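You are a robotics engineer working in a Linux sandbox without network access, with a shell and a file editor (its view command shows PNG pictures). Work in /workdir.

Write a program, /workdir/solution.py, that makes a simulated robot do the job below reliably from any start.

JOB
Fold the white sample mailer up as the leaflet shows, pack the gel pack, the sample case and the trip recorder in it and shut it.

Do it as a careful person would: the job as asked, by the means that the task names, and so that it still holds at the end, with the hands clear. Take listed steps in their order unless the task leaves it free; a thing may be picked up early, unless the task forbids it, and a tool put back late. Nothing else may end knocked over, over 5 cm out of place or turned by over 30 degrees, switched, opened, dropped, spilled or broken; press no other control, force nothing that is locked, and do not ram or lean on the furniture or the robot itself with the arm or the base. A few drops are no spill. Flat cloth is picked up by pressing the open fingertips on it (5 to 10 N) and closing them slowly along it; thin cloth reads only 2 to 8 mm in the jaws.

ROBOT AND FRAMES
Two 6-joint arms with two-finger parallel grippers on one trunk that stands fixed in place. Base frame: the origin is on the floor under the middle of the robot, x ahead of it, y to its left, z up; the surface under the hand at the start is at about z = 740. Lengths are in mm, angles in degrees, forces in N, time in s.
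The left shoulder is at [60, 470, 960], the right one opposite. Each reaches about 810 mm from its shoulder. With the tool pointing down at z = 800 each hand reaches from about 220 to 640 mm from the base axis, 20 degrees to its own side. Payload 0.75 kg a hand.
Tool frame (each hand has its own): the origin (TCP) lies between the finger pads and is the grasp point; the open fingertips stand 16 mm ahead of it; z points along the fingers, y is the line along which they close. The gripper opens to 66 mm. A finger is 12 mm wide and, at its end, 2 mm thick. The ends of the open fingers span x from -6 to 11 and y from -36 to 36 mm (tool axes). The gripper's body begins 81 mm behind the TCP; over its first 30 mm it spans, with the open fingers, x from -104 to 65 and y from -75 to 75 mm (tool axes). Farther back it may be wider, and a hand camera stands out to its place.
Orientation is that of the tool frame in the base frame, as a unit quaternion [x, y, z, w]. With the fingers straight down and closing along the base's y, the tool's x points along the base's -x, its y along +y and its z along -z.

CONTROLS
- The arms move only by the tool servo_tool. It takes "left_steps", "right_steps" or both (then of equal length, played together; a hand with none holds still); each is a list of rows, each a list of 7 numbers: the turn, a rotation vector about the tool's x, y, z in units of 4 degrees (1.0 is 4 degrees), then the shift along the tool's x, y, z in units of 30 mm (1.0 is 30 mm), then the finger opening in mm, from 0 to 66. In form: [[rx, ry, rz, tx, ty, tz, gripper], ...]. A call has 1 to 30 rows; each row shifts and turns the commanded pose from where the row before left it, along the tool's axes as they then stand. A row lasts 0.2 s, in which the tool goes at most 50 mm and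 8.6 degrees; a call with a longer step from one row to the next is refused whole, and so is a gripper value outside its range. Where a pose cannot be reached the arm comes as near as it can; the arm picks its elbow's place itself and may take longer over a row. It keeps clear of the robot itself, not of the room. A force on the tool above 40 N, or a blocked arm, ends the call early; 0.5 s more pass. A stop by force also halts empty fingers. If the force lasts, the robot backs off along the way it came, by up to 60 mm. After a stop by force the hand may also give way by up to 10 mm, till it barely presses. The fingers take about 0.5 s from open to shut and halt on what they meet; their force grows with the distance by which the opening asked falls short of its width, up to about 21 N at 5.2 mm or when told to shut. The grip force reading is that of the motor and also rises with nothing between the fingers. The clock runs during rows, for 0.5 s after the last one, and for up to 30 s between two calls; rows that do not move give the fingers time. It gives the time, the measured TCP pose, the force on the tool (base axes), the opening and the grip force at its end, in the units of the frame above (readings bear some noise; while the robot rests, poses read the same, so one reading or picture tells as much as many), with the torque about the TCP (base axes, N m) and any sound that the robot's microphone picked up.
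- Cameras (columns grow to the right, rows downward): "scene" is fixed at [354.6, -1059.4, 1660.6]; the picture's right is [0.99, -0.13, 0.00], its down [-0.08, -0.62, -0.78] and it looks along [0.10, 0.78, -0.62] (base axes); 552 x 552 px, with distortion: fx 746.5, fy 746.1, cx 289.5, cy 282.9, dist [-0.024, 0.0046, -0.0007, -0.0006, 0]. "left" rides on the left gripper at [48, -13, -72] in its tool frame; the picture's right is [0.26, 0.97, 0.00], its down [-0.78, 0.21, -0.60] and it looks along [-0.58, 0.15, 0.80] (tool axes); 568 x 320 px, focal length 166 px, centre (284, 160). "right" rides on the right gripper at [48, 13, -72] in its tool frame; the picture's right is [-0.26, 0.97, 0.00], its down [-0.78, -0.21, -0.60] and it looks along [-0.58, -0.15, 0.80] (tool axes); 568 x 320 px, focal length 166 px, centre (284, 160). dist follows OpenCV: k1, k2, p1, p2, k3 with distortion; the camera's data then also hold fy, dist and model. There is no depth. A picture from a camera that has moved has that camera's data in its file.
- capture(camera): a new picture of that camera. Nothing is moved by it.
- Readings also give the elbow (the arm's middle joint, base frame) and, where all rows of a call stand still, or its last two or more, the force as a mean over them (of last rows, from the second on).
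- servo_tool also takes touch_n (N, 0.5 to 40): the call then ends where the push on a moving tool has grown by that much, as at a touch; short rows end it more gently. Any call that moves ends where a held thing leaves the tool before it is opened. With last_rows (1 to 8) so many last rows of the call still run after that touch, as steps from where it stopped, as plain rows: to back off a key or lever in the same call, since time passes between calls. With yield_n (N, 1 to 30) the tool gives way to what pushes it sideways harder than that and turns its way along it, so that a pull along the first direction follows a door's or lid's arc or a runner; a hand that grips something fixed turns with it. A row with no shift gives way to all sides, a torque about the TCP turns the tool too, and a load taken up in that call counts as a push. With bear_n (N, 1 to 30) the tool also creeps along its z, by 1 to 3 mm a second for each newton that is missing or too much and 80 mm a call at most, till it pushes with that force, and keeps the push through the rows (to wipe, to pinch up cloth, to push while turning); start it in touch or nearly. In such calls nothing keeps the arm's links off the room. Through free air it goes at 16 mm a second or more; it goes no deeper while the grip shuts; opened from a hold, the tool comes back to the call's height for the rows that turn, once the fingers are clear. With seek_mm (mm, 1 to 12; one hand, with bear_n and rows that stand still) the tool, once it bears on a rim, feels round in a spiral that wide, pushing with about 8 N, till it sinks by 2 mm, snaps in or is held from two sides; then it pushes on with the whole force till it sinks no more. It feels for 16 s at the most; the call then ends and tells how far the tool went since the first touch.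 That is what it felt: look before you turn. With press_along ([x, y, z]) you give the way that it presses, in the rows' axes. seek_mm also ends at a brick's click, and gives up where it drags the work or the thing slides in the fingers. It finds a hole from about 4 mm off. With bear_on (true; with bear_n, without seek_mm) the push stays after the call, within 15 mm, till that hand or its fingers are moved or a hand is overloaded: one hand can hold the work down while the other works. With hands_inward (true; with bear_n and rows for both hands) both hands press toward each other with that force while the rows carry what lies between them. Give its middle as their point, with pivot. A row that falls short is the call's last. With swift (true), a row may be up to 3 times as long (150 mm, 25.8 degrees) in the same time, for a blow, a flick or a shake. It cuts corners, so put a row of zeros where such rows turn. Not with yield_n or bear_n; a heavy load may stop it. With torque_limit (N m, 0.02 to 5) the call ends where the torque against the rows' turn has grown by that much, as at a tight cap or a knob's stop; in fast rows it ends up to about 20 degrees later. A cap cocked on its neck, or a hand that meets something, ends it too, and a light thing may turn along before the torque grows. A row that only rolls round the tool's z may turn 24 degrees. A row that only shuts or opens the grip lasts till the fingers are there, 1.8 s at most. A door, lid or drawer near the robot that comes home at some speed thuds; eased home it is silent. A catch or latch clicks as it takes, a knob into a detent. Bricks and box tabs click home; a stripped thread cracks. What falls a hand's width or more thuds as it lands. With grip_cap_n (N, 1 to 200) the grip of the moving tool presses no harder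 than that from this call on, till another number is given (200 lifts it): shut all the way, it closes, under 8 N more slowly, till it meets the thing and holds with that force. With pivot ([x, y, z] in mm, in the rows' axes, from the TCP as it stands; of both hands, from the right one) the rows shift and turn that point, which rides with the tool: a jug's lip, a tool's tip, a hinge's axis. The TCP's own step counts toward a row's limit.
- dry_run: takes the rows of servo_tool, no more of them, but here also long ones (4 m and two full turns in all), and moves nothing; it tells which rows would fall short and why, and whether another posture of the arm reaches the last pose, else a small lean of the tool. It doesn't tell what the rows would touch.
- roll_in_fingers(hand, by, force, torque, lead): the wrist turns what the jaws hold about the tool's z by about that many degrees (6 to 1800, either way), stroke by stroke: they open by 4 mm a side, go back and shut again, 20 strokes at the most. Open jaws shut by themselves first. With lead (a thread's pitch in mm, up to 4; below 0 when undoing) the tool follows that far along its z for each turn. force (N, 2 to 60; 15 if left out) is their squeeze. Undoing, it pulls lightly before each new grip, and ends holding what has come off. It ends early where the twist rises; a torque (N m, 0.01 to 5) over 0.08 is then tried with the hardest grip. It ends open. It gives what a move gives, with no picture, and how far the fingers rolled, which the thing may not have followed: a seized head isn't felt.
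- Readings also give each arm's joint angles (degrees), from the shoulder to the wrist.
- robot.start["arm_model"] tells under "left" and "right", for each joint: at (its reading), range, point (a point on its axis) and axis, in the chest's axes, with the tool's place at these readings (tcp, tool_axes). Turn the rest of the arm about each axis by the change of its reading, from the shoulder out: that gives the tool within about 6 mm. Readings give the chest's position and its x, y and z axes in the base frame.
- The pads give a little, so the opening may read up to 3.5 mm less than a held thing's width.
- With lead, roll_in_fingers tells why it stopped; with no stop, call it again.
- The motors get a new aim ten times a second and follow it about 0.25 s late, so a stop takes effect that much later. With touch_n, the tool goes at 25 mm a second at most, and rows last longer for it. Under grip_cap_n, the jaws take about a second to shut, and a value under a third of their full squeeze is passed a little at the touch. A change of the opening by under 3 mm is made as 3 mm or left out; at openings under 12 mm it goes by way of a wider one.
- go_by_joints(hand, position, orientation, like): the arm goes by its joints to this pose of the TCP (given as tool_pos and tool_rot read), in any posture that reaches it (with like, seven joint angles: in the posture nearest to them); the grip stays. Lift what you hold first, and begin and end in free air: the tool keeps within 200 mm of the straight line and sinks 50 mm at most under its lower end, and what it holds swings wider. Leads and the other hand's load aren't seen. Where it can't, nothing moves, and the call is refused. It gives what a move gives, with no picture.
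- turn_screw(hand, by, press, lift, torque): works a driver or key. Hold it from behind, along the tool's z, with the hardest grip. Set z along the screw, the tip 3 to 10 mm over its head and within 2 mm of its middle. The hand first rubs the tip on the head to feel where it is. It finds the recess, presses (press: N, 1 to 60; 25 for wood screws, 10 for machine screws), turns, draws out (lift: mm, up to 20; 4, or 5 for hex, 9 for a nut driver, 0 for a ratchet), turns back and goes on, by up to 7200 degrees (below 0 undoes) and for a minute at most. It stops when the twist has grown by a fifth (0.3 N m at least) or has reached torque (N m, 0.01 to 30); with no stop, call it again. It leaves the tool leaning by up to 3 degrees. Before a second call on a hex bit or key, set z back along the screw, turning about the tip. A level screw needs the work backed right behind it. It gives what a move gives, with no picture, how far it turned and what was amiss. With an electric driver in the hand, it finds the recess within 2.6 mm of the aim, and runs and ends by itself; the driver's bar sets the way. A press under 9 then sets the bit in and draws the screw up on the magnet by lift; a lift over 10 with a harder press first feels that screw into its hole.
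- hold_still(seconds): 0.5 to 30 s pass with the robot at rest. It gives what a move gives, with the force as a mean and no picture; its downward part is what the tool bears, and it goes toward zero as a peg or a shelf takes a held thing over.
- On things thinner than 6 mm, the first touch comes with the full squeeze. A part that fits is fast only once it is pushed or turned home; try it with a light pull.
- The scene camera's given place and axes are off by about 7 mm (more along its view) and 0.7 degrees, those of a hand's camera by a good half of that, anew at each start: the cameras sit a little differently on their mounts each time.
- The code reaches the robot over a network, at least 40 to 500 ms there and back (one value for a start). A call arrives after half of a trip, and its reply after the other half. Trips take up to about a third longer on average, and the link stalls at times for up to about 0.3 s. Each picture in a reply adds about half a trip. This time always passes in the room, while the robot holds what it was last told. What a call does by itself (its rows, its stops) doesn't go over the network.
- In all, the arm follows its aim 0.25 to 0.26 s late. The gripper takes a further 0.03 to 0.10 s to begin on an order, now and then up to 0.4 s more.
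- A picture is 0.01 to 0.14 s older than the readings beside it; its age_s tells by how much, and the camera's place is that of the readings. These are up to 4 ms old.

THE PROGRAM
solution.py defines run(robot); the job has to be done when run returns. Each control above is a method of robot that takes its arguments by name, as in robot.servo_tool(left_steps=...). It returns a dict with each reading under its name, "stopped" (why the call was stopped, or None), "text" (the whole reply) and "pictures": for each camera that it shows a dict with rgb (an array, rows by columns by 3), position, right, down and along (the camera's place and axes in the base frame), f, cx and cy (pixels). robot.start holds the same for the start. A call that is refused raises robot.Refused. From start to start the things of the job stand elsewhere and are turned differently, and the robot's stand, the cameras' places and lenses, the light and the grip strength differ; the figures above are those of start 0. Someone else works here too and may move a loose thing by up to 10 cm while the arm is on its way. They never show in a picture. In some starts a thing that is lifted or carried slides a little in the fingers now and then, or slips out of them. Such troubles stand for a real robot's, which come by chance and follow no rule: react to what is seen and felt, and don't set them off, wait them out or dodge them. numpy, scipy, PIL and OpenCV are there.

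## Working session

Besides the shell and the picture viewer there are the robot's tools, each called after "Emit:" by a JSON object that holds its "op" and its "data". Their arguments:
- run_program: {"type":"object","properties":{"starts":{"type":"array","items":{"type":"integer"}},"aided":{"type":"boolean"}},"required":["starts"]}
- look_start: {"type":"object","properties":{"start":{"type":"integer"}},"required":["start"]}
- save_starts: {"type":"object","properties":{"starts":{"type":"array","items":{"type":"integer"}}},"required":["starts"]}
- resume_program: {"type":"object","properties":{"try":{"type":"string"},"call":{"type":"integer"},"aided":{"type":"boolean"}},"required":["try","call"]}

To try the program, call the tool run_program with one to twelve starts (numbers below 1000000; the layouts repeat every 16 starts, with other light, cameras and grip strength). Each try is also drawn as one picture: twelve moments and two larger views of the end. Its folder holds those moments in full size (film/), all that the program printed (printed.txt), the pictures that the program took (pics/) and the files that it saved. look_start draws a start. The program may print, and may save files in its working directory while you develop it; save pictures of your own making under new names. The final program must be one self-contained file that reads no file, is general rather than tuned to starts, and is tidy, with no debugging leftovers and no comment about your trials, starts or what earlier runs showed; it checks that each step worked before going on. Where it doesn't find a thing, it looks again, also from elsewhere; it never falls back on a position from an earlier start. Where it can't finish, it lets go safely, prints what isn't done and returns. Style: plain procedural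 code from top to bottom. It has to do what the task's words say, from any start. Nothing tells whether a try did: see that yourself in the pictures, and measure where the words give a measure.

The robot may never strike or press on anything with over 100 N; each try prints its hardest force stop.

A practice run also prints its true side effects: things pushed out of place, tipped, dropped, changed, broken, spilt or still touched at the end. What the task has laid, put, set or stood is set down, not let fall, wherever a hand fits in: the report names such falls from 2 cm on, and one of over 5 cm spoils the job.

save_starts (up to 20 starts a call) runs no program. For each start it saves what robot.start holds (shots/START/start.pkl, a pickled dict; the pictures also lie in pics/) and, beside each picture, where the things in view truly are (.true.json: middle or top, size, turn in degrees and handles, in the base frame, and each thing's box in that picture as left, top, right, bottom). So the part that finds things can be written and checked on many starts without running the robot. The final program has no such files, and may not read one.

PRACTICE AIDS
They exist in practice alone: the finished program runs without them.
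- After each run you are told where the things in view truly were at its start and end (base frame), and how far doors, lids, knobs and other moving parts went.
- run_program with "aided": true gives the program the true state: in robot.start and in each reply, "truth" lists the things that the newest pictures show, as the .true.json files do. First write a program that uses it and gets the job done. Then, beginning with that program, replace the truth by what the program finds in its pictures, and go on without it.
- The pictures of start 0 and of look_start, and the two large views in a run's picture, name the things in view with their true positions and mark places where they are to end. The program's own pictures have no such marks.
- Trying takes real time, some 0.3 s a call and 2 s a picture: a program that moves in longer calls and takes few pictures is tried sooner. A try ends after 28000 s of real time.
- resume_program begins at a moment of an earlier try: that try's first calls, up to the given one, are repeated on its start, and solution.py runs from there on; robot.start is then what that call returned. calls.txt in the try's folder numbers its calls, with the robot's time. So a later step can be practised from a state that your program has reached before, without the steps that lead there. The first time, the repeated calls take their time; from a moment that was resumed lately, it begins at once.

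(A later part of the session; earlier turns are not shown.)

```bash
cd /workdir && sed -n 481,945p src/c_steps.py
```

```text
        follow(hand, [aim(hand)] * 3, -0.7 * max(20 - gap, 0) * EZ, gap)
    follow(hand, [shifted(aim(hand), z * EZ) for z in (10, 30, 50, 70)])
    sh(hand, TIP, 'off')  #D
    return together


def press_tabs_home(hand):
    """Presses on the rolled wall until both tabs have clicked into their slots."""
    for along in (0, 45, -45):
        T = rolling(hand, crease_frame('front wall', along)[0], (-7, 45), 90, 0)
        press_down({hand: T}, 10)
        follow(hand, [T] * 4, np.outer([-15, -20, -25, -25], EZ))
        sh(hand, TIP, 'tabs')  #D
        let_up(hand)
        if S['clicks'] >= 2:
            return


def roll_front(hand):
    other = OTHER[hand]
    for panel in FRONT[1:]:
        believe(panel, 1, 2)
    fold_panel(hand, 'front wall', 0, (0, 30), 86, 42, 30)
    mark('front')  #D
    C, S['clicks'] = crease_frame('front wall')[0], 0
    curl_front(hand, C)
    out_of_box = ((0, 0), (0, 0), (5, 0), (20, 10), (40, 25), (60, 50), (70, 80))
    follow(other, [shifted(where(other), z * EZ - d * C[:3, 0]) for z, d in out_of_box])
    hold(other, (0, 120))
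    turn_inner_wall_down(hand, C)
    mark('down')  #D
    squeeze_inner_wall(hand, C)
    for panel in FRONT:
        believe(panel, 88, 4)
    for panel in CREASES:
        if panel.endswith(('side', 'front ear')):
            believe(panel, 88, 2)
    survey(hand, 'front wall', target=[0, -57, 0], distance=150)
    if angle_of('front wall') < 72:
        raise Trouble('the front wall does not stay rolled')
    press_tabs_home(hand)
    if S['clicks'] < 2:
        raise Trouble('the tabs do not click home')
    for panel in FRONT:
        believe(panel, 89.5, 0.1)
    let_up(other)


# ---------------------------------------------------------------- the back wall and the lid

def poking(hand, C, spot, lean):
    """The pose in which the shut fingertips are at spot, out from a crease and over it."""
    return placed(folding(hand, C, 0, 0, lean)[:3, :3], apply(C, [spot[0], 0, spot[1]]), TIP)


def on_lid(back, lid, along):
    """A spot on the lid's outside: so far out from the back wall's crease and so far over it."""
    return (43 * level(back) + along * level(back + lid) + 2.5 * level(back + lid - 90))[:2]


def pinch_front_wall(hand):
    T, S['hold'] = poking(hand, crease_frame('front wall')[0], (-3.5, 24), 90), 4
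    travel({hand: shifted(T, 60 * EZ)}, {hand: 34})
    follow(hand, line(aim(hand), T, 15))
    follow(hand, [T] * 3, gap=0)
    sh(hand, TIP, 'pinch %.1f' % S['reply'][hand + '_finger_gap'])  #D


def let_go(hand, gap=30):
    follow(hand, [where(hand)] * 4, gap=gap)
    follow(hand, [shifted(aim(hand), -d * aim(hand)[:3, 2]) for d in (10, 30, 50, 70)])


def set_straight(hand, target, distance):
    """Looks at the mailer, and slides it back by its front wall if it has strayed."""
    for _ in range(4):
        survey(hand, target=target, distance=distance)
        if np.linalg.norm(mailer()[:3, 3] - CROSSWISE[:3, 3]) < 18 and abs(way_to(CROSSWISE)[1]) < 7:
            return
        pinch_front_wall(hand)
        grip = inverse(mailer()) @ aim(hand)
        move(hand, CROSSWISE @ grip, step=10)
        moved = where(hand) @ inverse(grip)
        let_go(hand)
        believe('mailer', [*moved[:2, 3], heading(moved[:3, 0])], [6, 6, 4])
    raise Trouble('the mailer does not get to where it can be shut')


def lift_lid(hand, end=50):
    """Takes the lid by its near wing and lifts it off the table."""
    T, C = mailer() @ panel_poses(S['x'])['left wing'], crease_frame('back wall')[0]
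    along, spot = T[:3, 0] * cos(35) - T[:3, 1] * sin(35), apply(T, [-87 - 16, 150, CARD / 2])
    grips = [placed(axes(along, sign * T[:3, 2]), spot, TIP) for sign in (1, -1)]

    def raised(grip, a):
        return twist(np.r_[0, 0, 0, -a * C[:3, 1]], C[:3, 3]) @ grip

    grip = min(grips, key=lambda G: strain(hand, [raised(G, a) for a in range(0, end, 8)]))
    travel({hand: shifted(grip, -55 * grip[:3, 2])}, {hand: 26})
    move(hand, grip, step=12)
    follow(hand, [grip], gap=0)
    sh(hand, TIP, 'grip')  #D
    angles = np.linspace(0, end, 10)
    work(hand, [raised(grip, a) for a in angles], [2.5 * (EZ * cos(a) - C[:3, 0] * sin(a)) for a in angles], rest=12)
    sh(hand, TIP, 'raised')  #D
    work(hand, [raised(grip, a) for a in np.linspace(end, end / 2, 5)])
    T = aim(hand)
    follow(hand, [shifted(T, -d * T[:3, 2]) for d in (0, 0, 0, 10, 30, 55)], gap=24)
    sh(hand, TIP, 'off')  #D


def get_behind_lid(hand, back, lid, along, lean, gap):
    C = crease_frame('back wall')[0]
    T = rolling(hand, C, on_lid(back, lid, along), lean, gap)
    behind = shifted(T, 60 * C[:3, 0])
    travel({hand: shifted(behind, 30 * EZ)}, {hand: gap})
    follow(hand, line(aim(hand), behind) + line(behind, T, 10))
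    sh(hand, TIP, 'behind')  #D


def push_lid(hand, keys, newtons):
    """Leads the far fingertip along on the lid. Keys: back wall, lid, the spot's place, lean, gap."""
    C, rows = crease_frame('back wall')[0], between(keys, 7)
    forces = [f * (cos(back + lid) * EZ - sin(back + lid) * C[:3, 0])
              for (back, lid), f in zip(rows[:, :2], np.linspace(*newtons, len(rows)))]
    work(hand, [rolling(hand, C, on_lid(*row[:3]), *row[3:]) for row in rows], forces, rows[:, 4], rest=0)
    sh(hand, TIP, 'lid %d %d' % tuple(rows[-1, :2]))  #D


def raise_back(hand):
    """Stands the back wall and the lid up, while the other hand grips the front wall."""
    other = OTHER[hand]
    park(hand)
    set_straight(other, [0, -57, 0], 150)
    pinch_front_wall(other)
    for _ in range(3):
        survey(hand, target=[0, 120, 0], distance=200)
        if angle_of('back wall') + angle_of('lid') < 12:
            lift_lid(hand)
        get_behind_lid(hand, 7, 0, 97, 48, 0)
        push_lid(hand, [[7, 0, 97, 48, 0], [50, 6, 90, 45, 0], [90, 10, 90, 45, 0]], (0, 2.5))
        wait(6)
        push_lid(hand, [[90, 10, 90, 45, 0], [45, 0, 92, 45, 0]], (0, 0))
        follow(hand, [shifted(aim(hand), y * mailer()[:3, 1] + z * EZ) for y, z in ((15, 0), (35, 5), (55, 25), (65, 55), (65, 90))])
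        believe('back wall', 47, 30)
        believe('lid', 5, 5)
        survey(hand, 'back wall', target=[0, 80, 0], distance=230, tilt=10)
        if angle_of('back wall') > 33:
            park(hand)
            return let_go(other)
    raise Trouble('the back wall does not come up')


HORN_GAP = 15


def lower_lid(hand, other, gap=62):
    """One open hand tips the lid over while a fingertip of the other one holds the front wall down."""
    Y, back, lid, S['hold'] = mailer()[:3, 1], angle_of('back wall'), angle_of('lid'), 20
    T = rolling(other, crease_frame('front wall')[0], (-5.5, 45.5), 38, HORN_GAP)
    travel({other: shifted(T, 50 * EZ - 20 * Y)}, {other: HORN_GAP})
    follow(other, [shifted(T, z * EZ) for z in (35, 20, 10, 5, 2, 0, 0, 0)], np.outer([0, 0, 0, 0, 2, 8, 14, 20], -EZ))
    sh(other, TIP, 'claw')  #D
    keys = [[back - 4, lid - 5, 53, 42, gap], [88, max(lid, 10), 53, 42, gap], [90, max(lid, 30), 53, 42, gap],
            [90, 52, 53, 45, gap]]
    get_behind_lid(hand, *keys[0])
    for i, newtons in enumerate(((1, 2.5), (2.5, 4), (4, 4))):
        push_lid(hand, keys[i:i + 2], newtons)
    way = [shifted(where(other), z * EZ - d * Y) for z, d in ((0, 0), (0, 0), (3, 2), (5, 12), (8, 25), (12, 40))]
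    drive({hand: [(S[hand]['q'], -5 * EZ, gap)], other: plan_for(other, way, np.outer([-8, 0, 0, 0, 0, 0], EZ))})
    sh(hand, TIP, 'alone')  #D


def tuck_flap(hand, other):
    """A finger of the other hand bends the flap in and hooks over the front wall, so that it guides it like a shoehorn."""
    Y, front, back, gap = mailer()[:3, 1], crease_frame('front wall')[0], crease_frame('back wall')[0], S[hand]['gap']

    def lowering(start, end, force):
        rows = np.linspace(start, end, 5)
        return plan_for(hand, [rolling(hand, back, on_lid(a, b, 53), lean, gap) for a, b, lean in rows], force)

    def horn(u, z):
        return rolling(other, front, (u, z), 60, HORN_GAP)

    drive({hand: lowering((90, 52, 45), (90, 66, 54), -5 * EZ), other: plan_for(other, line(aim(other), horn(30, 49), 10))})
    sh(other, TIP, 'ready')  #D
    S['hold'] = 5
    for places, z, push, down, share in (((24, 18, 12), 49, 1, 0, 0.5), ((8, 4), 49, 3, 0, 0.5), ((0, -3), 48, 4, 0, 0.5),
                                         ((-6, -9, -12, -12), 47, 9, 0, 1), ((-13, -13, -14), 41, 7, 5, 1)):
        braced(other, plan_for(other, [horn(u, z) for u in places], push * Y - down * EZ), rest=0, share=share)
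        sh(other, TIP, 'horn %.1f' % S['reply'][other + '_finger_gap'])  #D
    for start, end in (((90, 66, 54), (85, 75, 54)), ((85, 75, 54), (85, 83, 54))):
        drive({hand: lowering(start, end, -2 * Y - 7 * EZ), other: [(S[other]['q'], 2 * Y - 4 * EZ, HORN_GAP)]}, rest=0)
        sh(hand, TIP, 'press')  #D
        sh(other, TIP, 'press')  #D
    way = [shifted(where(other), z * EZ - d * Y) for z, d in ((0, 0), (4, 1), (8, 3), (12, 6), (15, 12), (18, 25), (22, 40))]
    drive({hand: [(S[hand]['q'], -6 * EZ, gap)], other: plan_for(other, way)})
    sh(hand, TIP, 'captured')  #D
    drive({hand: lowering((85, 83, 54), (90, 91, 60), -8 * EZ)})
    sh(hand, TIP, 'shut')  #D
    wait(5)
    let_up(hand)
    let_up(other)


def shows_contents(view):
    """Whether the colour of the sample case or of the trip recorder shows about the mailer."""
    for name in ('sample case', 'trip recorder'):
        for loop in patches(view, name, THINGS[name]['shades'][1]):
            place = apply(inverse(mailer()), under_pixel(view, loop.mean(0), 22)[0])
            if cv2.contourArea(loop) > 150 and np.abs(place[:2]).max() < 150:
                return True
    return False


def shut(hand):
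    other, target = OTHER[hand], [0, -20, 0]
    for _ in range(4):
        park(hand)
        set_straight(other, target, 180)
        lower_lid(hand, other)
        tuck_flap(hand, other)
        park(*HANDS)
        travel({other: viewing(other, apply(mailer(), target), 180)})
        sprung = shows_contents(take(other))
        for panel, angle in zip(('back wall', 'lid', 'flap'), (50, 41, 55) if sprung else (87.5, 95, 84)):
            believe(panel, angle, 5 if sprung else 2)
        unsettle(20, 5)
        survey(other, target=target, distance=180)
        if not sprung and not shows_contents(take(other)):
            return park(other)
    raise Trouble('the lid does not stay shut')


# ---------------------------------------------------------------- moving the things

def hand_for(point):
    return 'left' if point[1] > 0 else 'right'


def look_at(target, distance=200, tilt=25, swing=0):
    hand = hand_for(target)
    park(OTHER[hand])
    travel({hand: viewing(hand, target, distance, tilt, swing)}, {hand: 66})
    return take(hand)


def find_thing(name):
    """Looks for a thing where it was last seen, then all over the table. Returns its pose."""
    places = [(400, 300), (570, 300), (330, 400), (430, 60)]
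    looks = [(np.array([x, SIDE[hand] * y, TABLE]), 250) for x, y in places for hand in HANDS]
    if S['things'][name] is not None:
        last = S['things'][name][:3, 3]
        looks = [(last, 190), (last, 220, 40, -30)] + sorted(looks, key=lambda look: np.linalg.norm(look[0] - last))
    for look in looks:
        place = spot_thing(look_at(*look), name)
        if place is not None:
            S['things'][name] = place
            return place
    raise Trouble(f'the {name} is not to be seen')


def reaches(hand, T):
    """Whether the hand comes to T and over it, with some room to spare."""
    away = 8 * level(heading(T[:3, 3] - shoulder(hand)))
    return strain(hand, [shifted(T, 60 * EZ + away), shifted(T, away)]) < 160


def clears_leaflet(T):
    """Whether the hand's body keeps short of the leaning leaflet, as the thing that it grips at T does."""
    x, _, z = apply(T, [(-122, 24, -104), (-122, -24, -104), (67, 0, -62), (0, 80, -72), (0, -80, -72)]).T
    return np.max(x - 0.45 * (z - TABLE)) < max(S['room'] - 5, T[0, 3] + 45)


def choose_grip(hand, name, place, goal, suits):
    """A grip across the thing's width, in its own frame, and the goal pose that goes with it; or None."""
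    height = THINGS[name]['size'][2]
    for tilt in (0, 10, -10, 18, -18):
        for flip in (0, 180):
            grip = placed(turn(EZ, flip) @ turn(EY, tilt) @ axes(-EZ, EY), [0, 0, max(height - 13, 7)], TIP)
            for end in (goal, goal @ pose(turn(EZ, 180), 0)):
                if suits(end @ grip) and clears_leaflet(place @ grip) and all(reaches(hand, T @ grip) for T in (place, end)):
                    return grip, end
    return None


def draw_nearer(hand, name, place):
    """Presses on the near end of a thing that lies too far off, and draws it toward the shoulder."""
    length, _, height = THINGS[name]['size']
    ends = apply(place, [[s * (length / 2 - 11), 0, height] for s in (1, -1)])
    start = min(ends, key=lambda p: np.linalg.norm(p - shoulder(hand)))
    track = start + np.outer(np.linspace(0, 80, 9), level(heading(shoulder(hand) - start)))
    press_down({hand: pressing(hand, start)}, 4)
    sh(hand, TIP, 'on thing', np.eye(4))  #D
    drive({hand: dragging(hand, track, 4)})
    sh(hand, TIP, 'drawn', np.eye(4))  #D
    let_up(hand)
    S['things'][name] = shifted(place, track[-1] - start)


def holds(hand, name):
    return abs(S['reply'][hand + '_finger_gap'] + 1.5 - THINGS[name]['size'][1]) < 5


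def pick(hand, name, T):
    """Checks from above that the thing still lies at the grip T, then takes it. Returns whether it is held."""
    place = S['things'][name]
    travel({hand: shifted(T, 60 * EZ)}, {hand: 66})
    seen = spot_thing(take(hand), name)
    if seen is None:
        return False
    S['things'][name] = seen = seen @ pose(turn(EZ, 180 * (seen[:3, 0] @ place[:3, 0] < 0)), 0)
    shift, swing = np.linalg.norm(difference(place, seen).reshape(2, 3), axis=1)
    T = seen @ inverse(place) @ T
    if shift > 20 or swing > 20 or posture_for(hand, T) is None:
        return False
    follow(hand, line(aim(hand), shifted(T, 35 * EZ), 14) + line(shifted(T, 35 * EZ), T, 12))
    sh(hand, TIP, 'down', seen)  #D
    follow(hand, [T] * 2, gap=0)
    sh(hand, TIP, 'picked %.1f' % S['reply'][hand + '_finger_gap'], seen)  #D
    if holds(hand, name):
        follow(hand, [shifted(T, z * EZ) for z in (5, 15, 30)])
    if not holds(hand, name):
        let_go(hand, 66)
    return holds(hand, name)


def grip_as_seen(hand, name, grip):
    """The grip as it is now, after whatever the thing has slid in the fingers."""
    view = take(hand)
    tool = true_pose(hand, view['q'])
    place, corners = tool @ inverse(grip), corners_of(name)
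    outline = project(view, apply(inverse(camera_pose(view)) @ place, corners))
    found = [(place, 0.6)]
    for saturation in THINGS[name]['shades']:
        loops = [loop for loop in patches(view, name, saturation)
                 if np.all((loop.mean(0) > outline.min(0)) & (loop.mean(0) < outline.max(0)))]
        found += [fit_thing(view, name, np.vstack(loops), place, [0, 2, 4])] if loops else []
    seen = max(found, key=lambda result: result[1])[0]
    dbg('in hand', difference(place, seen), [round(float(q), 2) for _, q in found], TRUE.get(name, {}).get('tilt'))  #D
    return inverse(shifted(seen, (place - seen)[2, 3] * EZ)) @ tool


def put(hand, name, T):
    """Sets the held thing down at the grip T and lets go of it."""
    follow(hand, line(aim(hand), shifted(T, 8 * EZ), 14) + [shifted(T, z * EZ) for z in (4, 1, 0)])
    follow(hand, [T], -2 * EZ)
    sh(hand, TIP, 'put')  #D
    follow(hand, [T] * 3, gap=THINGS[name]['size'][1] + 5)
    follow(hand, [shifted(T, -d * T[:3, 2]) for d in (5, 15, 30, 50, 70)])


def set_aside(name):
    """Lays the thing near its hand's shoulder, clear of the room that the folding takes."""
    for _ in range(8):
        place = find_thing(name)
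        hand, others = hand_for(place[:3, 3]), [T for n, T in S['things'].items() if n != name and T is not None]
        spots = [np.array([x, SIDE[hand] * 445, TABLE]) for x in (380, 480, 575)]
        spots = [p for p in spots if all(np.linalg.norm(p - T[:3, 3]) > 90 for T in others)] or spots
        goal = pose(turn(EZ, 90), min(spots, key=lambda p: np.linalg.norm(p - place[:3, 3])))
        if np.linalg.norm(goal[:3, 3] - place[:3, 3]) < 30:
            return
        choice = choose_grip(hand, name, place, goal, lambda T: True)
        if choice is None:
            draw_nearer(hand, name, place)
        elif pick(hand, name, place @ choice[0]):
            grip, goal = choice
            move(hand, shifted(aim(hand), 10 * EZ))
            travel({hand: shifted(goal @ grip, 40 * EZ)})
            if holds(hand, name):
                put(hand, name, goal @ grip_as_seen(hand, name, grip))
                S['things'][name] = goal
    raise Trouble(f'the {name} does not get out of the way')


def clear_table():
    view = take('scene')
    S['room'] = leaflet_foot(view) or leaflet_foot(look_at(np.array([600, 0, TABLE]))) or S['room']
    dbg('room', S['room'])  #D
    for name in THINGS:
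        S['things'][name] = spot_thing(view, name)
    for name in THINGS:
        if S['things'][name] is None:
            find_thing(name)
    for name in sorted(THINGS, key=lambda name: -abs(S['things'][name][1, 3])):
        set_aside(name)
    park(*HANDS)


def clears_lid(T):
    """Whether the hand's body, at this pose in the mailer, keeps clear of the open lid."""
    camera_behind, lean = T[:3, 0] @ mailer()[:3, 1] > 0, -T[:3, 2] @ mailer()[:3, 1]
    return -0.35 < lean < (0.2 if camera_behind else -0.1)


def lies_inside(name, place):
    X, Y, _ = apply(inverse(mailer()) @ place, corners_of(name)).T
    return np.abs(X).max() < 90 and Y.min() > -52 and Y.max() < 58


def pack(name):
    length = THINGS[name]['size'][0]
    for _ in range(6):
        place = find_thing(name)
        if lies_inside(name, place):
            return
        hand = hand_for(place[:3, 3])
        survey(hand, target=[0, 0, 0], distance=250, tilt=15)
        goal = mailer() @ pose(turn(EZ, 90), [THINGS[name]['place'], 45 - length / 2, CARD])
        choice = choose_grip(hand, name, place, goal, clears_lid)
        if choice is None:
            draw_nearer(hand, name, place)
        elif pick(hand, name, place @ choice[0]):
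            grip, goal = choice
            T = goal @ grip
            over = shifted(T, 58 * EZ)
            if hand == 'left':
                way = level(heading(T[:3, 3] - shoulder(hand)))
                over = pose(turn(np.cross(way, EZ), 12) @ T[:3, :3], T[:3, 3] + 185 * EZ)
            move(hand, shifted(aim(hand), (over[2, 3] - aim(hand)[2, 3]) * EZ), step=30)
            travel({hand: over})
            move(hand, shifted(T, 55 * EZ), step=25)
            if holds(hand, name):
                put(hand, name, goal @ grip_as_seen(hand, name, grip))
                S['things'][name] = goal
            seen = spot_thing(take(hand), name)
            move(hand, over, step=30)
            if seen is not None and lies_inside(name, seen):
                return
    raise Trouble(f'the {name} does not get into the mailer')


# ---------------------------------------------------------------- the job

CROSSWISE = pose(np.eye(3), [420, -45, TABLE])      # the front wall for the right hand, the lid for the left


def lengthwise(farthest):
    """The lid away from the robot and short of the leaflet: a side and a wing for each hand."""
    return pose(turn(EZ, -90), [min(max(S['room'] - 252, 368), farthest), 0, TABLE])


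def fold_sides():
    lay_blank(lengthwise(400))
    mark('laid')  #D
    for hand in HANDS:
        fold_panel(hand, hand + ' side', 0, (35 * SIDE[hand], 0), 150, 86, 81)
        let_up(OTHER[hand])


def fold_ears():
    for ear, x, y in ((' front ear', 65, 140), (' back ear', 72, -80)):
        for hand in HANDS:
            fold_ear(hand, hand + ear, (x * SIDE[hand], y))


def fold_wings_and_flap():
    bring_to(lengthwise(360))
    for hand in HANDS:
        fold_panel(hand, hand + ' wing', 160, (28 * SIDE[hand], 155), 149, 92, 85)
        let_up(OTHER[hand])
    mark('wings')  #D
    bring_to(CROSSWISE)
    fold_panel('left', 'flap', 10, (-10, 125), 95, 55, 42)
    let_up('right')
```

```bash
cd /workdir && cat src/b_vision.py
```

```text
# ---------------------------------------------------------------- pictures

def take(camera):
    return view_of(camera, S['robot'].capture(camera=camera)['pictures'][camera])


def view_of(camera, picture):
    """A picture with what is needed to measure in it."""
    view = dict(picture, camera=camera)
    red = picture['rgb'][:, :, 0].astype(np.float32)
    view['light'] = np.log(cv2.GaussianBlur(red, (0, 0), 0.7) + 25)
    dark = (picture['rgb'].mean(2) < 0.25 * np.percentile(picture['rgb'].mean(2), 88)).astype(np.uint8)
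    if camera in HANDS:
        tool = given_pose(picture) @ inverse(S[camera]['mount'])
        view['q'] = backward(camera, tool, read_joints(camera))[0]
        dark *= about_hands(view)
    dark = cv2.morphologyEx(dark, cv2.MORPH_OPEN, np.ones((5, 5), np.uint8))
    view['robot'] = cv2.dilate(dark, np.ones((7, 7), np.uint8)).astype(np.float32)
    return view


def about_hands(view):
    """The part of a picture in which a hand may show."""
    rows, columns = np.indices(view['light'].shape, np.float32)
    rays = np.dstack([columns - view['cx'], rows - view['cy'], np.full_like(rows, view['f'])])
    rays /= np.linalg.norm(rays, axis=2, keepdims=True)
    near = np.zeros(rows.shape, bool)
    for hand in HANDS:
        half = S['reply'][hand + '_finger_gap'] / 2
        balls = [(4, s * (half + 1 + 0.25 * d), 12 - d, 11 + 0.55 * d) for s in (1, -1) for d in (0, 8, 18, 30, 45, 60)]
        if hand == view['camera']:
            T = inverse(S[hand]['mount'] @ twist(S['x'][AT[hand, 'camera']]))
            balls += [(-30, y, -60, 50) for y in (-70, 0, 70)]
        else:
            T = inverse(camera_pose(view)) @ where(hand)
            balls += [(0, 0, -90, 90), (-80, 0, -120, 60), (0, 0, -180, 70)]
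        for *centre, radius in balls:
            centre = apply(T, centre).astype(np.float32)
            near |= rays @ centre > np.sqrt(max(centre @ centre - radius ** 2, 0))
    return near


def camera_pose(view, x=None):
    x, camera = S['x'] if x is None else x, view['camera']
    if camera == 'scene':
        return given_pose(view) @ twist(x[AT['scene']])
    return true_pose(camera, view['q'], x) @ S[camera]['mount'] @ twist(x[AT[camera, 'camera']])


def project(view, points):
    """Pixels of points given in the camera's frame."""
    depth = np.maximum(points[..., 2], 1e-3)
    a, b = points[..., 0] / depth, points[..., 1] / depth
    if 'dist' in view:
        k1, k2, p1, p2, k3 = view['dist']
        r = np.minimum(a * a + b * b, 2)
        a, b = a * k + 2 * p1 * a * b + p2 * (r + 2 * a * a), b * k + p1 * (r + 2 * b * b) + 2 * p2 * a * b
    return np.stack([view['f'] * a + view['cx'], view.get('fy', view['f']) * b + view['cy']], -1)


def under_pixel(view, pixel, height):
    """The point at that height over the table which a pixel shows, and its depth."""
    camera = camera_pose(view)
    ray = camera[:3, :3] @ [*(pixel - [view['cx'], view['cy']]) / view['f'], 1]
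    depth = (TABLE + height - camera[2, 3]) / min(ray[2], -1e-6)
    return camera[:3, 3] + depth * ray, depth


def sample(image, pixels, outside=None):
    pixels = np.clip(pixels, -9999, 9999).astype(np.float32)
    border = cv2.BORDER_REPLICATE if outside is None else cv2.BORDER_CONSTANT
    return cv2.remap(image, pixels[..., 0], pixels[..., 1], cv2.INTER_LINEAR, borderMode=border,
                     borderValue=outside or 0)


def across(view, points, along, outward):
    """Pixels of edge points, and unit vectors along and outward across the edge there."""
    pixels = project(view, points)
    t = project(view, points + 0.5 * along) - pixels
    t /= np.linalg.norm(t, axis=1, keepdims=True) + 1e-9
    n = t[:, ::-1] * [1, -1]
    n *= np.where(((project(view, points + 0.5 * outward) - pixels) * n).sum(1) < 0, -1, 1)[:, None]
    return pixels, t, n


def steps_across(view, pixels, t, n, offsets):
    """How much the light falls going outward, at each offset across each edge point."""
    spots = pixels[:, None] + offsets[..., None] * n[:, None]
    fall = 0
    for along in (-1, 0, 1):
        inner, outer = (np.exp(sample(view['light'], spots + along * t[:, None] + s * n[:, None])) for s in (-1, 1))
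        fall = fall + (inner - outer) / 3
    return fall / np.exp(sample(view['light'], spots)).max(1, keepdims=True), spots


def best_offsets(score, offsets, reach):
    """The strongest near peak of each row of scores: its offset and its height."""
    peak = np.zeros_like(score, bool)
    peak[:, 1:-1] = (score[:, 1:-1] >= score[:, :-2]) & (score[:, 1:-1] > score[:, 2:])
    merit = np.minimum(score, 0.25) * np.exp(-0.5 * (offsets / (0.8 * reach)) ** 2) + 0.1 * score
    k, i = np.clip(np.argmax(np.where(peak, merit, -1), 1), 1, len(offsets) - 2), np.arange(len(score))
    a, b, c = score[i, k - 1], score[i, k], score[i, k + 1]
    return offsets[k] + 0.25 * np.clip((a - c) / np.minimum(a - 2 * b + c, -1e-6), -1, 1), b * peak[i, k]


def refine(x, keys, misfit, scale, noise):
    """Steps from x toward the estimate that agrees best with the pixel misfits and with what is known."""
    at = np.concatenate([AT[key] for key in keys])
    r = misfit(x)
    J = np.zeros((len(r), len(x)))
    for i in at:
        J[:, i] = (misfit(x + 0.01 * (np.arange(len(x)) == i)) - r) / 0.01
    known, start = np.linalg.inv(S['P']), x
    for _ in range(4):
        now = r + J @ (x - start)
        weight = 1 / (1 + (now / scale) ** 2) ** 2 / noise ** 2
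        P = np.linalg.inv(known + J.T @ (J * weight[:, None]))
        x = x - P @ (J.T @ (weight * now) + known @ (x - S['x']))
    return x, (P + P.T) / 2


# ---------------------------------------------------------------- the fingers in the hand's picture

def finger_edges():
    """Points on the outline of the open fingers' ends, with the way along and the way out."""
    rows = []
    for s in (1, -1):
        rows += [([x, 33 * s, 16], EX, EZ) for x in np.linspace(1, 7, 8)]
        for x, back, out in ((9.1, [0.19, 0.46 * s, -1], EX), (-1.1, [-0.32, 0.08 * s, -1], -EX)):
            rows += [(np.add([x, 33 * s, 16], np.multiply(k, back)), back, out) for k in np.linspace(3, 18, 8)]
    return np.array(rows).transpose(1, 0, 2)


def find_fingers(view):
    """Learns from the open fingers' outline how the camera sits on the hand."""
    hand, at = view['camera'], AT[view['camera'], 'camera']
    points, along, outward = finger_edges()

    def seen_from(x):
        return inverse(S[hand]['mount'] @ twist(x[at]))

    x = S['x'].copy()
    T = seen_from(x)
    n = across(view, apply(T, points), along @ T[:3, :3].T, outward @ T[:3, :3].T)[2]
    shifts = np.stack(np.meshgrid(np.arange(-14, 15.), np.arange(-14, 15.), np.arange(-24, 25., 2)), -1).reshape(-1, 3)
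    pixels = project(view, apply(T, points) - shifts[:, None])
    rise = sample(view['light'], pixels + 1.5 * n) - sample(view['light'], pixels - 1.5 * n)
    x[at[:3]] += shifts[np.argmax(np.minimum(rise, 0.6).sum(1))]
    for reach in (3, 2):
        T = seen_from(x)
        pixels, t, n = across(view, apply(T, points), along @ T[:3, :3].T, outward @ T[:3, :3].T)
        offsets = np.arange(-reach, reach + 0.1, 0.5)
        offset, strength = best_offsets(-steps_across(view, pixels, t, n, offsets[None])[0], offsets, reach)
        found, good = pixels + offset[:, None] * n, strength > 0.15

        def misfit(x):
            return ((project(view, apply(seen_from(x), points)) - found) * n).sum(1)[good]

        x, P = refine(x, [(hand, 'camera')], misfit, 0.4 * reach, 0.8)
    if np.sum(np.abs(misfit(x)) < 0.8) < 0.7 * len(points):
        return False
    S.update(x=x, P=P)
    return True


# ---------------------------------------------------------------- the mailer in a picture

def inside(points, outline):
    a = np.array(outline, float)
    b = np.roll(a, -1, 0)
    x, y = points[:, :1], points[:, 1:2]
    crossing = (b[:, 0] - a[:, 0]) * (y - a[:, 1]) / (b[:, 1] - a[:, 1] + 1e-12) + a[:, 0]
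    return (((a[:, 1] > y) != (b[:, 1] > y)) & (x < crossing)).sum(1) % 2 == 1


def edge_table():
    """Points along the blank's edges: panel, place, way along, way out, and what lies next to it."""
    rows = []
    for index, (name, (parent, _, _, outline)) in enumerate(PANELS.items()):
        for loop in [outline] + ([SLOT, mirrored(SLOT)] if name == 'floor' else []):
            for a, b in zip(np.array(loop, float), np.roll(loop, -1, 0)):
                length = np.linalg.norm(b - a)
                along = (b - a) / length
                out = along[::-1] * [1, -1]
                for s in np.arange(2 + length % 4 / 2, length - 1.9, 4):
                    p = a + s * along
                    near = [[n for n in PANELS if inside((p + d * out)[None], PANELS[n][3])[0]] for d in (1, 3, 5)]
                    crease = loop is outline and near[0]
                    if not crease or near[0] == [parent]:
                        rows.append([index, *p, CARD / 2, *along, 0, *out, 0, bool(crease), any(near)])
    rows = np.array(rows)
    return {'panel': rows[:, 0].astype(int), 'point': rows[:, 1:4], 'along': rows[:, 4:7], 'out': rows[:, 7:10],
            'crease': rows[:, 10] > 0, 'narrow': rows[:, 11] > 0}


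EDGES = edge_table()


def edge_frames(view, x):
    """For each panel, what carries its points on the flat blank into the camera's frame."""
    seen = inverse(camera_pose(view, x)) @ mailer(x)
    return np.array([seen @ T for T in panel_poses(x).values()])


def carried(frames, vectors, shift=1):
    return np.einsum('nij,nj->ni', frames[:, :3, :3], vectors) + shift * frames[:, :3, 3]


def hidden(frames, points, panel):
    """Which points, given in the camera's frame, lie behind another panel."""
    behind = np.zeros(len(points), bool)
    for index, (T, (_, _, _, outline)) in enumerate(zip(frames, PANELS.values())):
        eye, local = inverse(T)[:3, 3], apply(inverse(T), points)
        face = CARD * (eye[2] > CARD / 2)
        share = (face - eye[2]) / (local[:, 2] - eye[2] + 1e-9)
        hit = eye + share[:, None] * (local - eye)
        behind |= (panel != index) & (share > 0) & (np.abs(local[:, 2] - face) > 0.5) & (share < 1) & inside(hit, outline)
    return behind


def family(panels):
    """Which edge points belong to these panels or to those that hang on them."""
    names = list(panels)
    for name in CREASES:
        names += [name] * (PANELS[name][0] in names)
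    return np.isin(EDGES['panel'], [list(PANELS).index(name) for name in names])


def edges_in(view, x, chosen):
    """The chosen edge points that the estimate x lets the camera see, and how they lie in its frame and its picture."""
    edges = {key: column[chosen] for key, column in EDGES.items()}
    frames, panel = edge_frames(view, x), edges['panel']
    own = frames[panel]
    lying = np.array([T[2, 2] > 0.97 and abs(apply(T, [*PANELS[n][1], 0])[2]) < 4 for n, T in panel_poses(x).items()])
    bent = np.array([False] + [abs(x[AT[n][0]]) > 35 for n in CREASES])
    facing = np.sign(-(carried(own, edges['point']) * own[:, :3, 2]).sum(1))
    local = edges['point'] + np.outer(facing, EZ) * CARD / 2
    points = carried(own, local)
    pixels, t, n = across(view, points, carried(own, edges['along'], 0), carried(own, edges['out'], 0))
    thickness = ((project(view, points - CARD * facing[:, None] * own[:, :3, 2]) - pixels) * n).sum(1)
    edges.update(lying=lying[panel], local=local, point=points, pixel=pixels, t=t, n=n, thickness=thickness)
    seen = (points[:, 2] > 25) & (bent[panel] | ~edges['crease']) & ~hidden(frames, points, panel)
    return {key: column[seen] for key, column in edges.items()}


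def match_edges(view, x, reach, chosen):
    """Looks for the chosen edge points within reach pixels of where x puts them.

    Returns the pixel misfits of the ones that it finds, as a function of the
    estimate, and how clear each of those is that should be in view.
    """
    edges = edges_in(view, x, chosen & ~(EDGES['narrow'] & (reach > 5)))
    pixels, t, n, lying = (edges[key] for key in ('pixel', 't', 'n', 'lying'))
    if len(pixels) == 0:
        return None, np.zeros(0)
    offsets = np.arange(-reach - 0.5, reach + 0.6, 0.5)
    fall, spots = steps_across(view, pixels, t, n, offsets[None])
    rim = steps_across(view, pixels, t, n, offsets + np.maximum(edges['thickness'], 0)[:, None])[0]
    score = np.where(lying[:, None], fall, (np.abs(fall) + np.abs(rim)) * 0.7)
    score[sample(view['robot'], spots, 1) > 0.3] = 0
    offset, strength = best_offsets(score, offsets, reach)
    shown = sample(view['robot'], pixels[None], 1)[0] < 0.3
    good = shown & (strength > 0.04)
    found = pixels + offset[:, None] * n
    view['dbg'] = (shown, good, pixels)  #D

    def misfit(x):
        at = project(view, carried(edge_frames(view, x)[edges['panel'][good]], edges['local'][good]))
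        return ((at - found[good]) * n[good]).sum(1) * np.where(lying[good], 1, 0.5)

    return misfit, strength[shown]


def track(view, x, reaches, without=()):
    """Fits the estimate to the mailer's edges. Returns it, and for each edge point in view how clearly it fits."""
    camera = view['camera']
    keys = ['mailer'] + [n for n in CREASES if S['P'][AT[n][0], AT[n][0]] > 0.05 and n not in without]
    keys += ['scene'] if camera == 'scene' else [(camera, part) for part in ('joints', 'stand', 'camera', 'rest')]
    for reach in reaches:
        misfit, strength = match_edges(view, x, reach, ~family(without))
        if np.sum(strength > 0.04) < 20:
            return x, S['P'], np.zeros(20)
        x, P = refine(x, keys, misfit, 0.25 * reach, 0.5 * reach)
    fits = np.zeros(len(strength))
    fits[strength > 0.04] = np.abs(misfit(x)) < 0.8
    return x, P, fits * np.clip(strength / 0.25, 0, 1)


def measure_angle(view, x, panel, unsure):
    """The angle of a panel at which its edges show best, or None; the unsure panels that hang on it are left out."""
    chosen = family([panel]) & ~family([name for name in unsure if PANELS[name][0] == panel]) & ~EDGES['crease']
    angles, scores = np.arange(-45 if 'ear' in panel else 0, 120, 2.5), []
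    for angle in angles:
        trial = x.copy()
        trial[AT[panel]] = angle
        strength = match_edges(view, trial, 1, chosen)[1]
        scores.append(np.sum(np.minimum(strength, 0.3) - 0.08))
    view.setdefault('scan', {})[panel] = angles, np.array(scores)  #D
    best = np.argmax(np.convolve(scores, [0.5, 1, 0.5], 'same') - ((angles - x[AT[panel]]) / 60) ** 2)
    return angles[best] if scores[best] > 0.8 else None


def edge_maps(view):
    """For eight directions, where the light falls that way; and for eight more, where it changes either way."""
    down, right = np.gradient(view['light'])
    falls = np.array([np.clip(-right * cos(a) - down * sin(a) - 0.4 * np.abs(down * cos(a) - right * sin(a)), 0, 0.05)
                      for a in range(0, 360, 45)], np.float32) * (1 - view['robot'])
    blur = 1.5 if view['camera'] == 'scene' else 2.5
    maps = [*falls, *(0.7 * (falls + np.roll(falls, 4, 0)))]
    return np.pad([cv2.GaussianBlur(m, (0, 0), blur) - 0.6 * cv2.GaussianBlur(m, (0, 0), 4 * blur) for m in maps],
                  ((0, 0), (1, 1), (1, 1)))


def search(view, far, swing, without):
    """Tries the mailer at all places within far mm and swing degrees of the estimate. Returns the best ones."""
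    maps, chosen, x = edge_maps(view), ~family(without) & ~EDGES['narrow'], S['x'].copy()
    ticks = np.arange(-far, far + 1, 5.0)
    shifts = np.stack(np.meshgrid(ticks, ticks, [0]), -1).reshape(-1, 3)
    shifts = shifts[np.linalg.norm(shifts, axis=1) < 1.15 * far]
    moves, scores, places = (shifts @ camera_pose(view)[:3, :3]).astype(np.float32), [], []
    for yaw in x[AT['mailer'][2]] + np.arange(-swing, swing + 1, 4):
        x[AT['mailer'][2]] = yaw
        edges = {key: column[::3] for key, column in edges_in(view, x, chosen).items()}
        way = np.round(heading(edges['n'].T) / 45).astype(int) % 8 + 8 * ~edges['lying']
        pixels = project(view, edges['point'].astype(np.float32) + moves[:, None]) + 1.5
        columns, rows = np.clip(pixels, 0, np.array(maps.shape[:0:-1]) - 1).astype(int).transpose(2, 0, 1)
        scores.append(maps[way, rows, columns].sum(1))
        places.append(x[AT['mailer']] + shifts)
    scores, places, best = np.concatenate(scores), np.vstack(places), []
    for _ in range(4):
        best.append(places[np.argmax(scores)])
        scores[np.abs(wrap(places - best[-1], np.array([9999, 9999, 360]))).max(1) < 14] = -np.inf
    return best


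def locate(view, area=None, panels=(), least=0.3):
    """Finds the mailer in a view and learns from it, if its edges fit at least so clearly.

    It is looked for at the estimate and in the area of so many mm and degrees round that.
    The panels named may stand at any angle; the first of them has to show.
    """
    if view['camera'] in HANDS:
        believe((view['camera'], 'rest'), 0, SPREAD[AT[view['camera'], 'rest']])
    results = []
    for start in [S['x'][AT['mailer']]] + (search(view, *area, panels) if area else []):
        x = S['x'].copy()
        x[AT['mailer']] = start
        results.append(track(view, x, (4, 3, 2, 2) if view['camera'] == 'scene' else (12, 8, 5, 3, 2, 2), panels))
    x, P, fits = max(results, key=lambda result: np.sum(result[2] - 0.25))
    view['res'] = [(round(float(r[2].mean()), 2), len(r[2])) for r in results]  #D
    if fits.mean() < least or np.mean(fits > 0) < 0.5 or np.sum(fits > 0) < 40:
        return False
    if panels:
        for panel in panels:
            angle = measure_angle(view, x, panel, panels)
            if angle is not None:
                x[AT[panel]] = angle
                believe(panel, angle, 4)
            elif panel == panels[0]:
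                return False
        x, P, _ = track(view, x, (2, 2))
    S.update(x=x, P=P)
    return True


def table_map(view, image, middle, half, step, outside=None):
    """An image of the view redrawn as seen from above: x grows along the rows' index, y along the columns'."""
    ticks = np.arange(-half, half + 0.1, step)
    grid = np.stack(np.meshgrid(middle[0] + ticks, middle[1] + ticks, [TABLE], indexing='ij'), -1)[:, :, 0]
    points = apply(inverse(camera_pose(view)), grid)
    pixels = np.where(points[..., 2:] > 20, project(view, points), -9999)
    return sample(image, pixels, outside), grid


def leaflet_foot(view):
    """How far ahead the table is free before the leaflet begins, or None if the view doesn't show it."""
    light, grid = table_map(view, view['light'], [720, 0], 120, 3)
    robot = table_map(view, view['robot'], [720, 0], 120, 3, outside=1)[0] > 0.1
    rise = np.clip(np.where(robot[4:] | robot[:-4], 0, light[4:] - light[:-4]), -0.25, 0.25)
    columns = np.arange(rise.shape[1])
    lines = [np.round(row + slope * (columns - columns.mean())).astype(int)
             for row in range(len(rise)) for slope in np.arange(-0.25, 0.26, 0.025)]
    lines = [rows for rows in lines if 0 <= rows.min() and rows.max() < len(rise)]
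    scores = np.array([rise[rows, columns].mean() for rows in lines])
    view['res'] = scores.max()  #D
    if scores.max() < 0.1:
        return None
    return min(grid[rows.min() + 2, 0, 0] for rows, score in zip(lines, scores) if score > 0.7 * scores.max())


# ---------------------------------------------------------------- the things in a picture

WAYS = np.array([level(a)[:2] for a in range(0, 360, 3)])


def corners_of(name):
    """The corners of a thing's box, a little cut, in its own frame: x along it, z up from its foot."""
    length, width, height = THINGS[name]['size']
    return np.array([(sx * (length / 2 - cut), sy * (width / 2 - 2 + cut), z)
                     for sx in (1, -1) for sy in (1, -1) for cut in (0, 2) for z in (1, height - 0.5)])


def patches(view, name, saturation):
    """The outlines of the patches that have the thing's colour, the largest first."""
    first, last, brightness = THINGS[name]['colour']
    hsv = cv2.cvtColor(cv2.GaussianBlur(view['rgb'].astype(np.float32) / 255, (0, 0), 0.6), cv2.COLOR_RGB2HSV)
    mask = cv2.inRange(hsv, (first, saturation, brightness), (last, 1, 1))
    mask = cv2.morphologyEx(mask, cv2.MORPH_OPEN, np.ones((3, 3), np.uint8))
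    loops = cv2.findContours(mask, cv2.RETR_EXTERNAL, cv2.CHAIN_APPROX_NONE)[0]
    return [loop[:, 0] for loop in sorted(loops, key=cv2.contourArea, reverse=True) if len(loop) > 12]


def fit_thing(view, name, points, start, free):
    """Moves the thing from the pose start, along and about its free axes, till its outline runs round the points.

    Returns the pose and how well it agrees, from 0 to 1.
    """
    seen, corners = inverse(camera_pose(view)), corners_of(name)
    hull = cv2.convexHull(points.astype(np.float32))[:, 0]
    rim = np.vstack([np.linspace(a, b, int(np.linalg.norm(b - a)) + 1, False) for a, b in zip(hull, np.roll(hull, -1, 0))])
    rim = rim[::len(rim) // 120 + 1]
    bare = sample(cv2.erode(1 - view['robot'], np.ones((3, 3)), borderValue=0), rim[None], 0)[0] > 0.7

    def moved(x):
        return start @ twist(np.eye(6)[free].T @ x, corners.mean(0))

    def misfit(x):
        outside = (rim @ WAYS.T - (project(view, apply(seen @ moved(x), corners)) @ WAYS.T).max(0)).max(1) + 0.5
        return np.r_[np.where(bare, outside, np.maximum(outside, 0)), x / 25]

    x = least_squares(misfit, np.zeros(3), loss='soft_l1', x_scale=5, max_nfev=40).x
    area = cv2.contourArea(cv2.convexHull(project(view, apply(seen @ moved(x), corners)).astype(np.float32)))
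    close = np.abs(misfit(x)[:len(rim)]) < 1 + 0.025 * np.sqrt(area)
    filled = cv2.contourArea(hull) / area
    return moved(x), close.mean() * min(filled / 0.8, 1.1 / max(filled, 0.1), 1) * min(bare.mean() / 0.6, 1)


def spot_thing(view, name):
    """The thing's pose on the table, if the view shows it. Glare pales its colour, so paler shades are tried too."""
    found = [(None, 0.72)]
    for saturation in THINGS[name]['shades']:
        loops, tried = patches(view, name, saturation), []
        for loop in loops[:12]:
            middle = loop.mean(0)
            (x, y, _), depth = under_pixel(view, middle, 15)
            near = [i for i, o in enumerate(loops) if np.linalg.norm(o.mean(0) - middle) < 75 * view['f'] / depth]
            if 170 < x < 820 and abs(y) < 560 and near not in tried:
                tried.append(near)
                found += [fit_thing(view, name, np.vstack([loops[i] for i in near]), pose(turn(EZ, yaw), [x, y, TABLE]), [0, 1, 5])
                          for yaw in (0, 60, 120)]
        if max(agreement for _, agreement in found) > 0.92:
            break
    view['res'] = max(q for _, q in found[1:] + [(0, 0)])  #D
    return max(found, key=lambda result: result[1])[0]
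```

```bash
cd /workdir && cat runs/062_start4/dbg.txt | cut -c1-220
```

```text
484 survey r err -2.5 3.9 0.2 beR 82/86 flap 57/48 beL 83/85
486 claw r w -0.0 -56.3 40.3 | at -1.3 -56.8 38.8 | F -4 -1 18 g7.5 | 429 -53 0 t0 inner=89.9 top=89.2 front=89.3 feR=89.5 feL=89.5 sR=89.0 sL=89.2 back=46.3 wR=96.6 beR=86.0 flap=48.9 lid=2.2 wL=94.0 beL=85.9
488 behind l w -0.0 151.5 39.3 | at 0.7 151.9 38.8 | F 1 1 0 g0.1 | 429 -53 0 t0 back=47.9
489 lid 88 10 l w -0.0 74.6 73.5 | at -2.1 72.9 71.6 | F -8 6 3 g0.1 | 429 -53 0 t0 front=90.6 feR=90.9 back=90.3 beR=89.7 lid=6.0 beL=89.7
490 lid 90 30 l w -0.0 53.7 67.9 | at 2.0 55.4 64.7 | F -9 10 4 g0.0 | 429 -53 0 t0 lid=25.6
491 lid 90 52 l w -0.0 39.0 56.5 | at 2.3 40.6 53.4 | F -7 8 7 g0.5 | 429 -53 0 t0 lid=49.4
492 alone l w -0.0 39.0 56.5 | at 2.0 42.4 48.8 | F 4 -2 1 g0.5 | 429 -54 0 t0 front=89.3 feR=89.5 lid=52.8
493 ready r w -0.0 -94.0 46.3 | at -0.4 -94.6 43.1 | F 3 2 -4 g0.0 | 429 -54 0 t0 lid=70.2
494 horn 14.7 r w -0.0 -76.0 46.2 | at -0.7 -76.8 45.1 | F -10 -7 3 g0.1 | 429 -54 0 t0 flap=54.8
495 horn 14.1 r w -0.0 -68.0 46.2 | at 0.9 -72.3 42.7 | F -9 -10 1 g0.1 | 431 -55 0 t0 flap=66.8 lid=67.9
496 horn 13.8 r w -0.0 -61.0 45.3 | at 2.2 -65.4 42.0 | F -10 -13 2 g0.1 | 432 -55 0 t0 flap=81.9 lid=66.0
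497 horn 14.7 r w -0.0 -52.0 44.3 | at 0.3 -52.8 42.9 | F -7 -14 4 g0.0 | 431 -56 -1 t0 front=90.6 flap=104.5 lid=62.3
498 horn 15.0 r w -0.0 -50.0 38.3 | at -4.1 -49.1 34.2 | F -4 -9 5 g0.0 | 426 -51 0 t0 front=89.4 lid=66.8
499 press l w -0.0 37.3 46.0 | at -1.5 36.0 42.2 | F 2 -1 9 g1.7 | 426 -52 0 t0 back=85.9 flap=100.0 lid=76.0
499 press r w -0.0 -50.0 38.3 | at -4.2 -49.6 34.0 | F 6 4 -1 g0.4 | 426 -52 0 t0 
500 press l w -0.0 34.9 39.0 | at -0.0 32.2 41.1 | F -8 10 15 g2.4 | 427 -53 -1 t0 back=87.8 flap=102.7 lid=74.9
500 press r w -0.0 -50.0 38.3 | at -3.3 -51.2 33.9 | F 4 1 0 g0.1 | 427 -53 -1 t0 
501 captured l w -0.0 34.9 39.0 | at -0.1 33.5 40.2 | F -2 1 8 g1.6 | 425 -59 -3 t0 back=85.1 flap=59.0 lid=77.3
502 shut l w -0.0 31.3 30.1 | at 4.7 27.2 41.8 | F -10 11 17 g3.1 | 430 -64 -3 t0 back=87.8 lid=75.2
510 locate right None False [(0.47, 370)] err -5.4 34.5 5.2 beR 82/87 flap 55/58 beL 83/86
510 locate right (110, 32) True [(0.46, 369), (0.6, 358), (0.35, 448), (0.84, 346), (0.37, 428)] err -2.2 3.5 0.4 beR 82/87 flap 55/58 beL 83/86
510 survey r err -2.2 3.5 0.4 beR 82/87 flap 55/58 beL 83/86
512 survey r err -2.0 3.4 0.4 beR 82/87 flap 56/58 beL 83/86
515 pinch 8.4 r w -0.0 -53.1 25.5 | at -0.0 -52.5 25.0 | F 1 2 0 g31.3 | 429 -84 -5 t0 inner=92.2 back=50.8 beR=86.1 lid=43.0 wL=94.9 beL=86.1
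520 survey r err -2.4 3.8 0.4 feR 86/89 beR 82/86 flap 55/58 beL 83/86
522 claw r w -0.0 -56.3 40.3 | at -0.2 -57.6 38.6 | F -1 0 16 g7.7 | 425 -51 -1 t0 top=87.4
524 behind l w -0.0 113.7 62.2 | at -0.6 116.3 58.7 | F -3 1 0 g0.0 | 425 -51 -1 t0 
525 lid 88 42 l w 0.0 47.0 62.6 | at -1.4 48.5 58.3 | F -8 8 5 g0.0 | 425 -51 -1 t0 back=79.3 beR=88.6 lid=54.7 beL=88.7
526 lid 90 42 l w -0.0 44.0 61.5 | at -1.8 44.1 55.9 | F -7 8 3 g0.3 | 425 -51 -1 t0 front=90.4 back=81.0 lid=57.9
527 lid 90 52 l w 0.0 39.0 56.5 | at -2.7 39.6 51.4 | F -7 9 5 g0.0 | 425 -51 -1 t0 back=82.3 lid=64.5
528 alone l w 0.0 39.0 56.5 | at -2.5 43.7 45.4 | F -5 4 1 g0.3 | 425 -51 -1 t0 front=89.3 lid=67.9
529 ready r w -0.0 -94.0 46.3 | at -1.1 -95.7 43.6 | F 0 0 -3 g0.0 | 425 -51 -1 t0 back=88.1 lid=74.4
530 horn 15.0 r w -0.0 -76.0 46.2 | at -0.8 -75.0 47.0 | F -6 -5 3 g0.1 | 426 -51 -1 t0 back=89.1 beR=89.5 flap=60.2 lid=72.7
531 horn 14.7 r w -0.0 -68.0 46.2 | at -0.8 -68.5 44.7 | F -8 -8 1 g0.0 | 426 -51 -1 t0 back=90.3 flap=75.2 lid=69.8 beL=89.7
532 horn 14.4 r w -0.0 -61.0 45.3 | at 0.3 -63.4 43.3 | F -7 -10 1 g0.0 | 426 -52 -1 t0 flap=86.7 lid=68.2
533 horn 15.0 r w -0.0 -52.0 44.3 | at -0.6 -51.2 43.5 | F -7 -14 2 g0.1 | 426 -52 -1 t0 front=90.6 flap=107.2 lid=65.9
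534 horn 15.3 r w -0.0 -50.0 38.3 | at -4.0 -49.0 33.4 | F -10 -12 6 g0.2 | 423 -49 -1 t0 front=89.5 back=88.3 flap=103.6 lid=72.6
535 press l w -0.0 37.3 46.0 | at -4.1 36.3 41.8 | F -6 6 12 g1.9 | 423 -49 -1 t0 back=85.1 flap=99.6 lid=77.3
535 press r w -0.0 -50.0 38.3 | at -3.8 -49.6 33.4 | F 4 4 0 g1.0 | 423 -49 -1 t0 
536 press l w -0.0 34.9 39.0 | at -2.9 33.4 33.5 | F -7 8 8 g1.7 | 424 -50 -1 t0 back=86.2 flap=100.9 lid=85.5
536 press r w -0.0 -50.0 38.3 | at -3.0 -50.9 33.6 | F 1 0 0 g0.6 | 424 -50 -1 t0 
537 captured l w -0.0 34.9 39.0 | at -3.4 34.4 32.8 | F -1 0 3 g1.3 | 424 -52 -2 t0 flap=90.9
538 shut l w -0.0 31.3 30.1 | at -0.2 34.0 25.9 | F -8 7 8 g1.7 | 427 -54 -2 t0 back=90.0 flap=86.4 lid=93.7
546 survey r err -2.3 4.0 0.3 inner 89/92 feR 86/89 wR 98/95 beR 82/89 beL 83/89
MARK shut 548 t=1359
```

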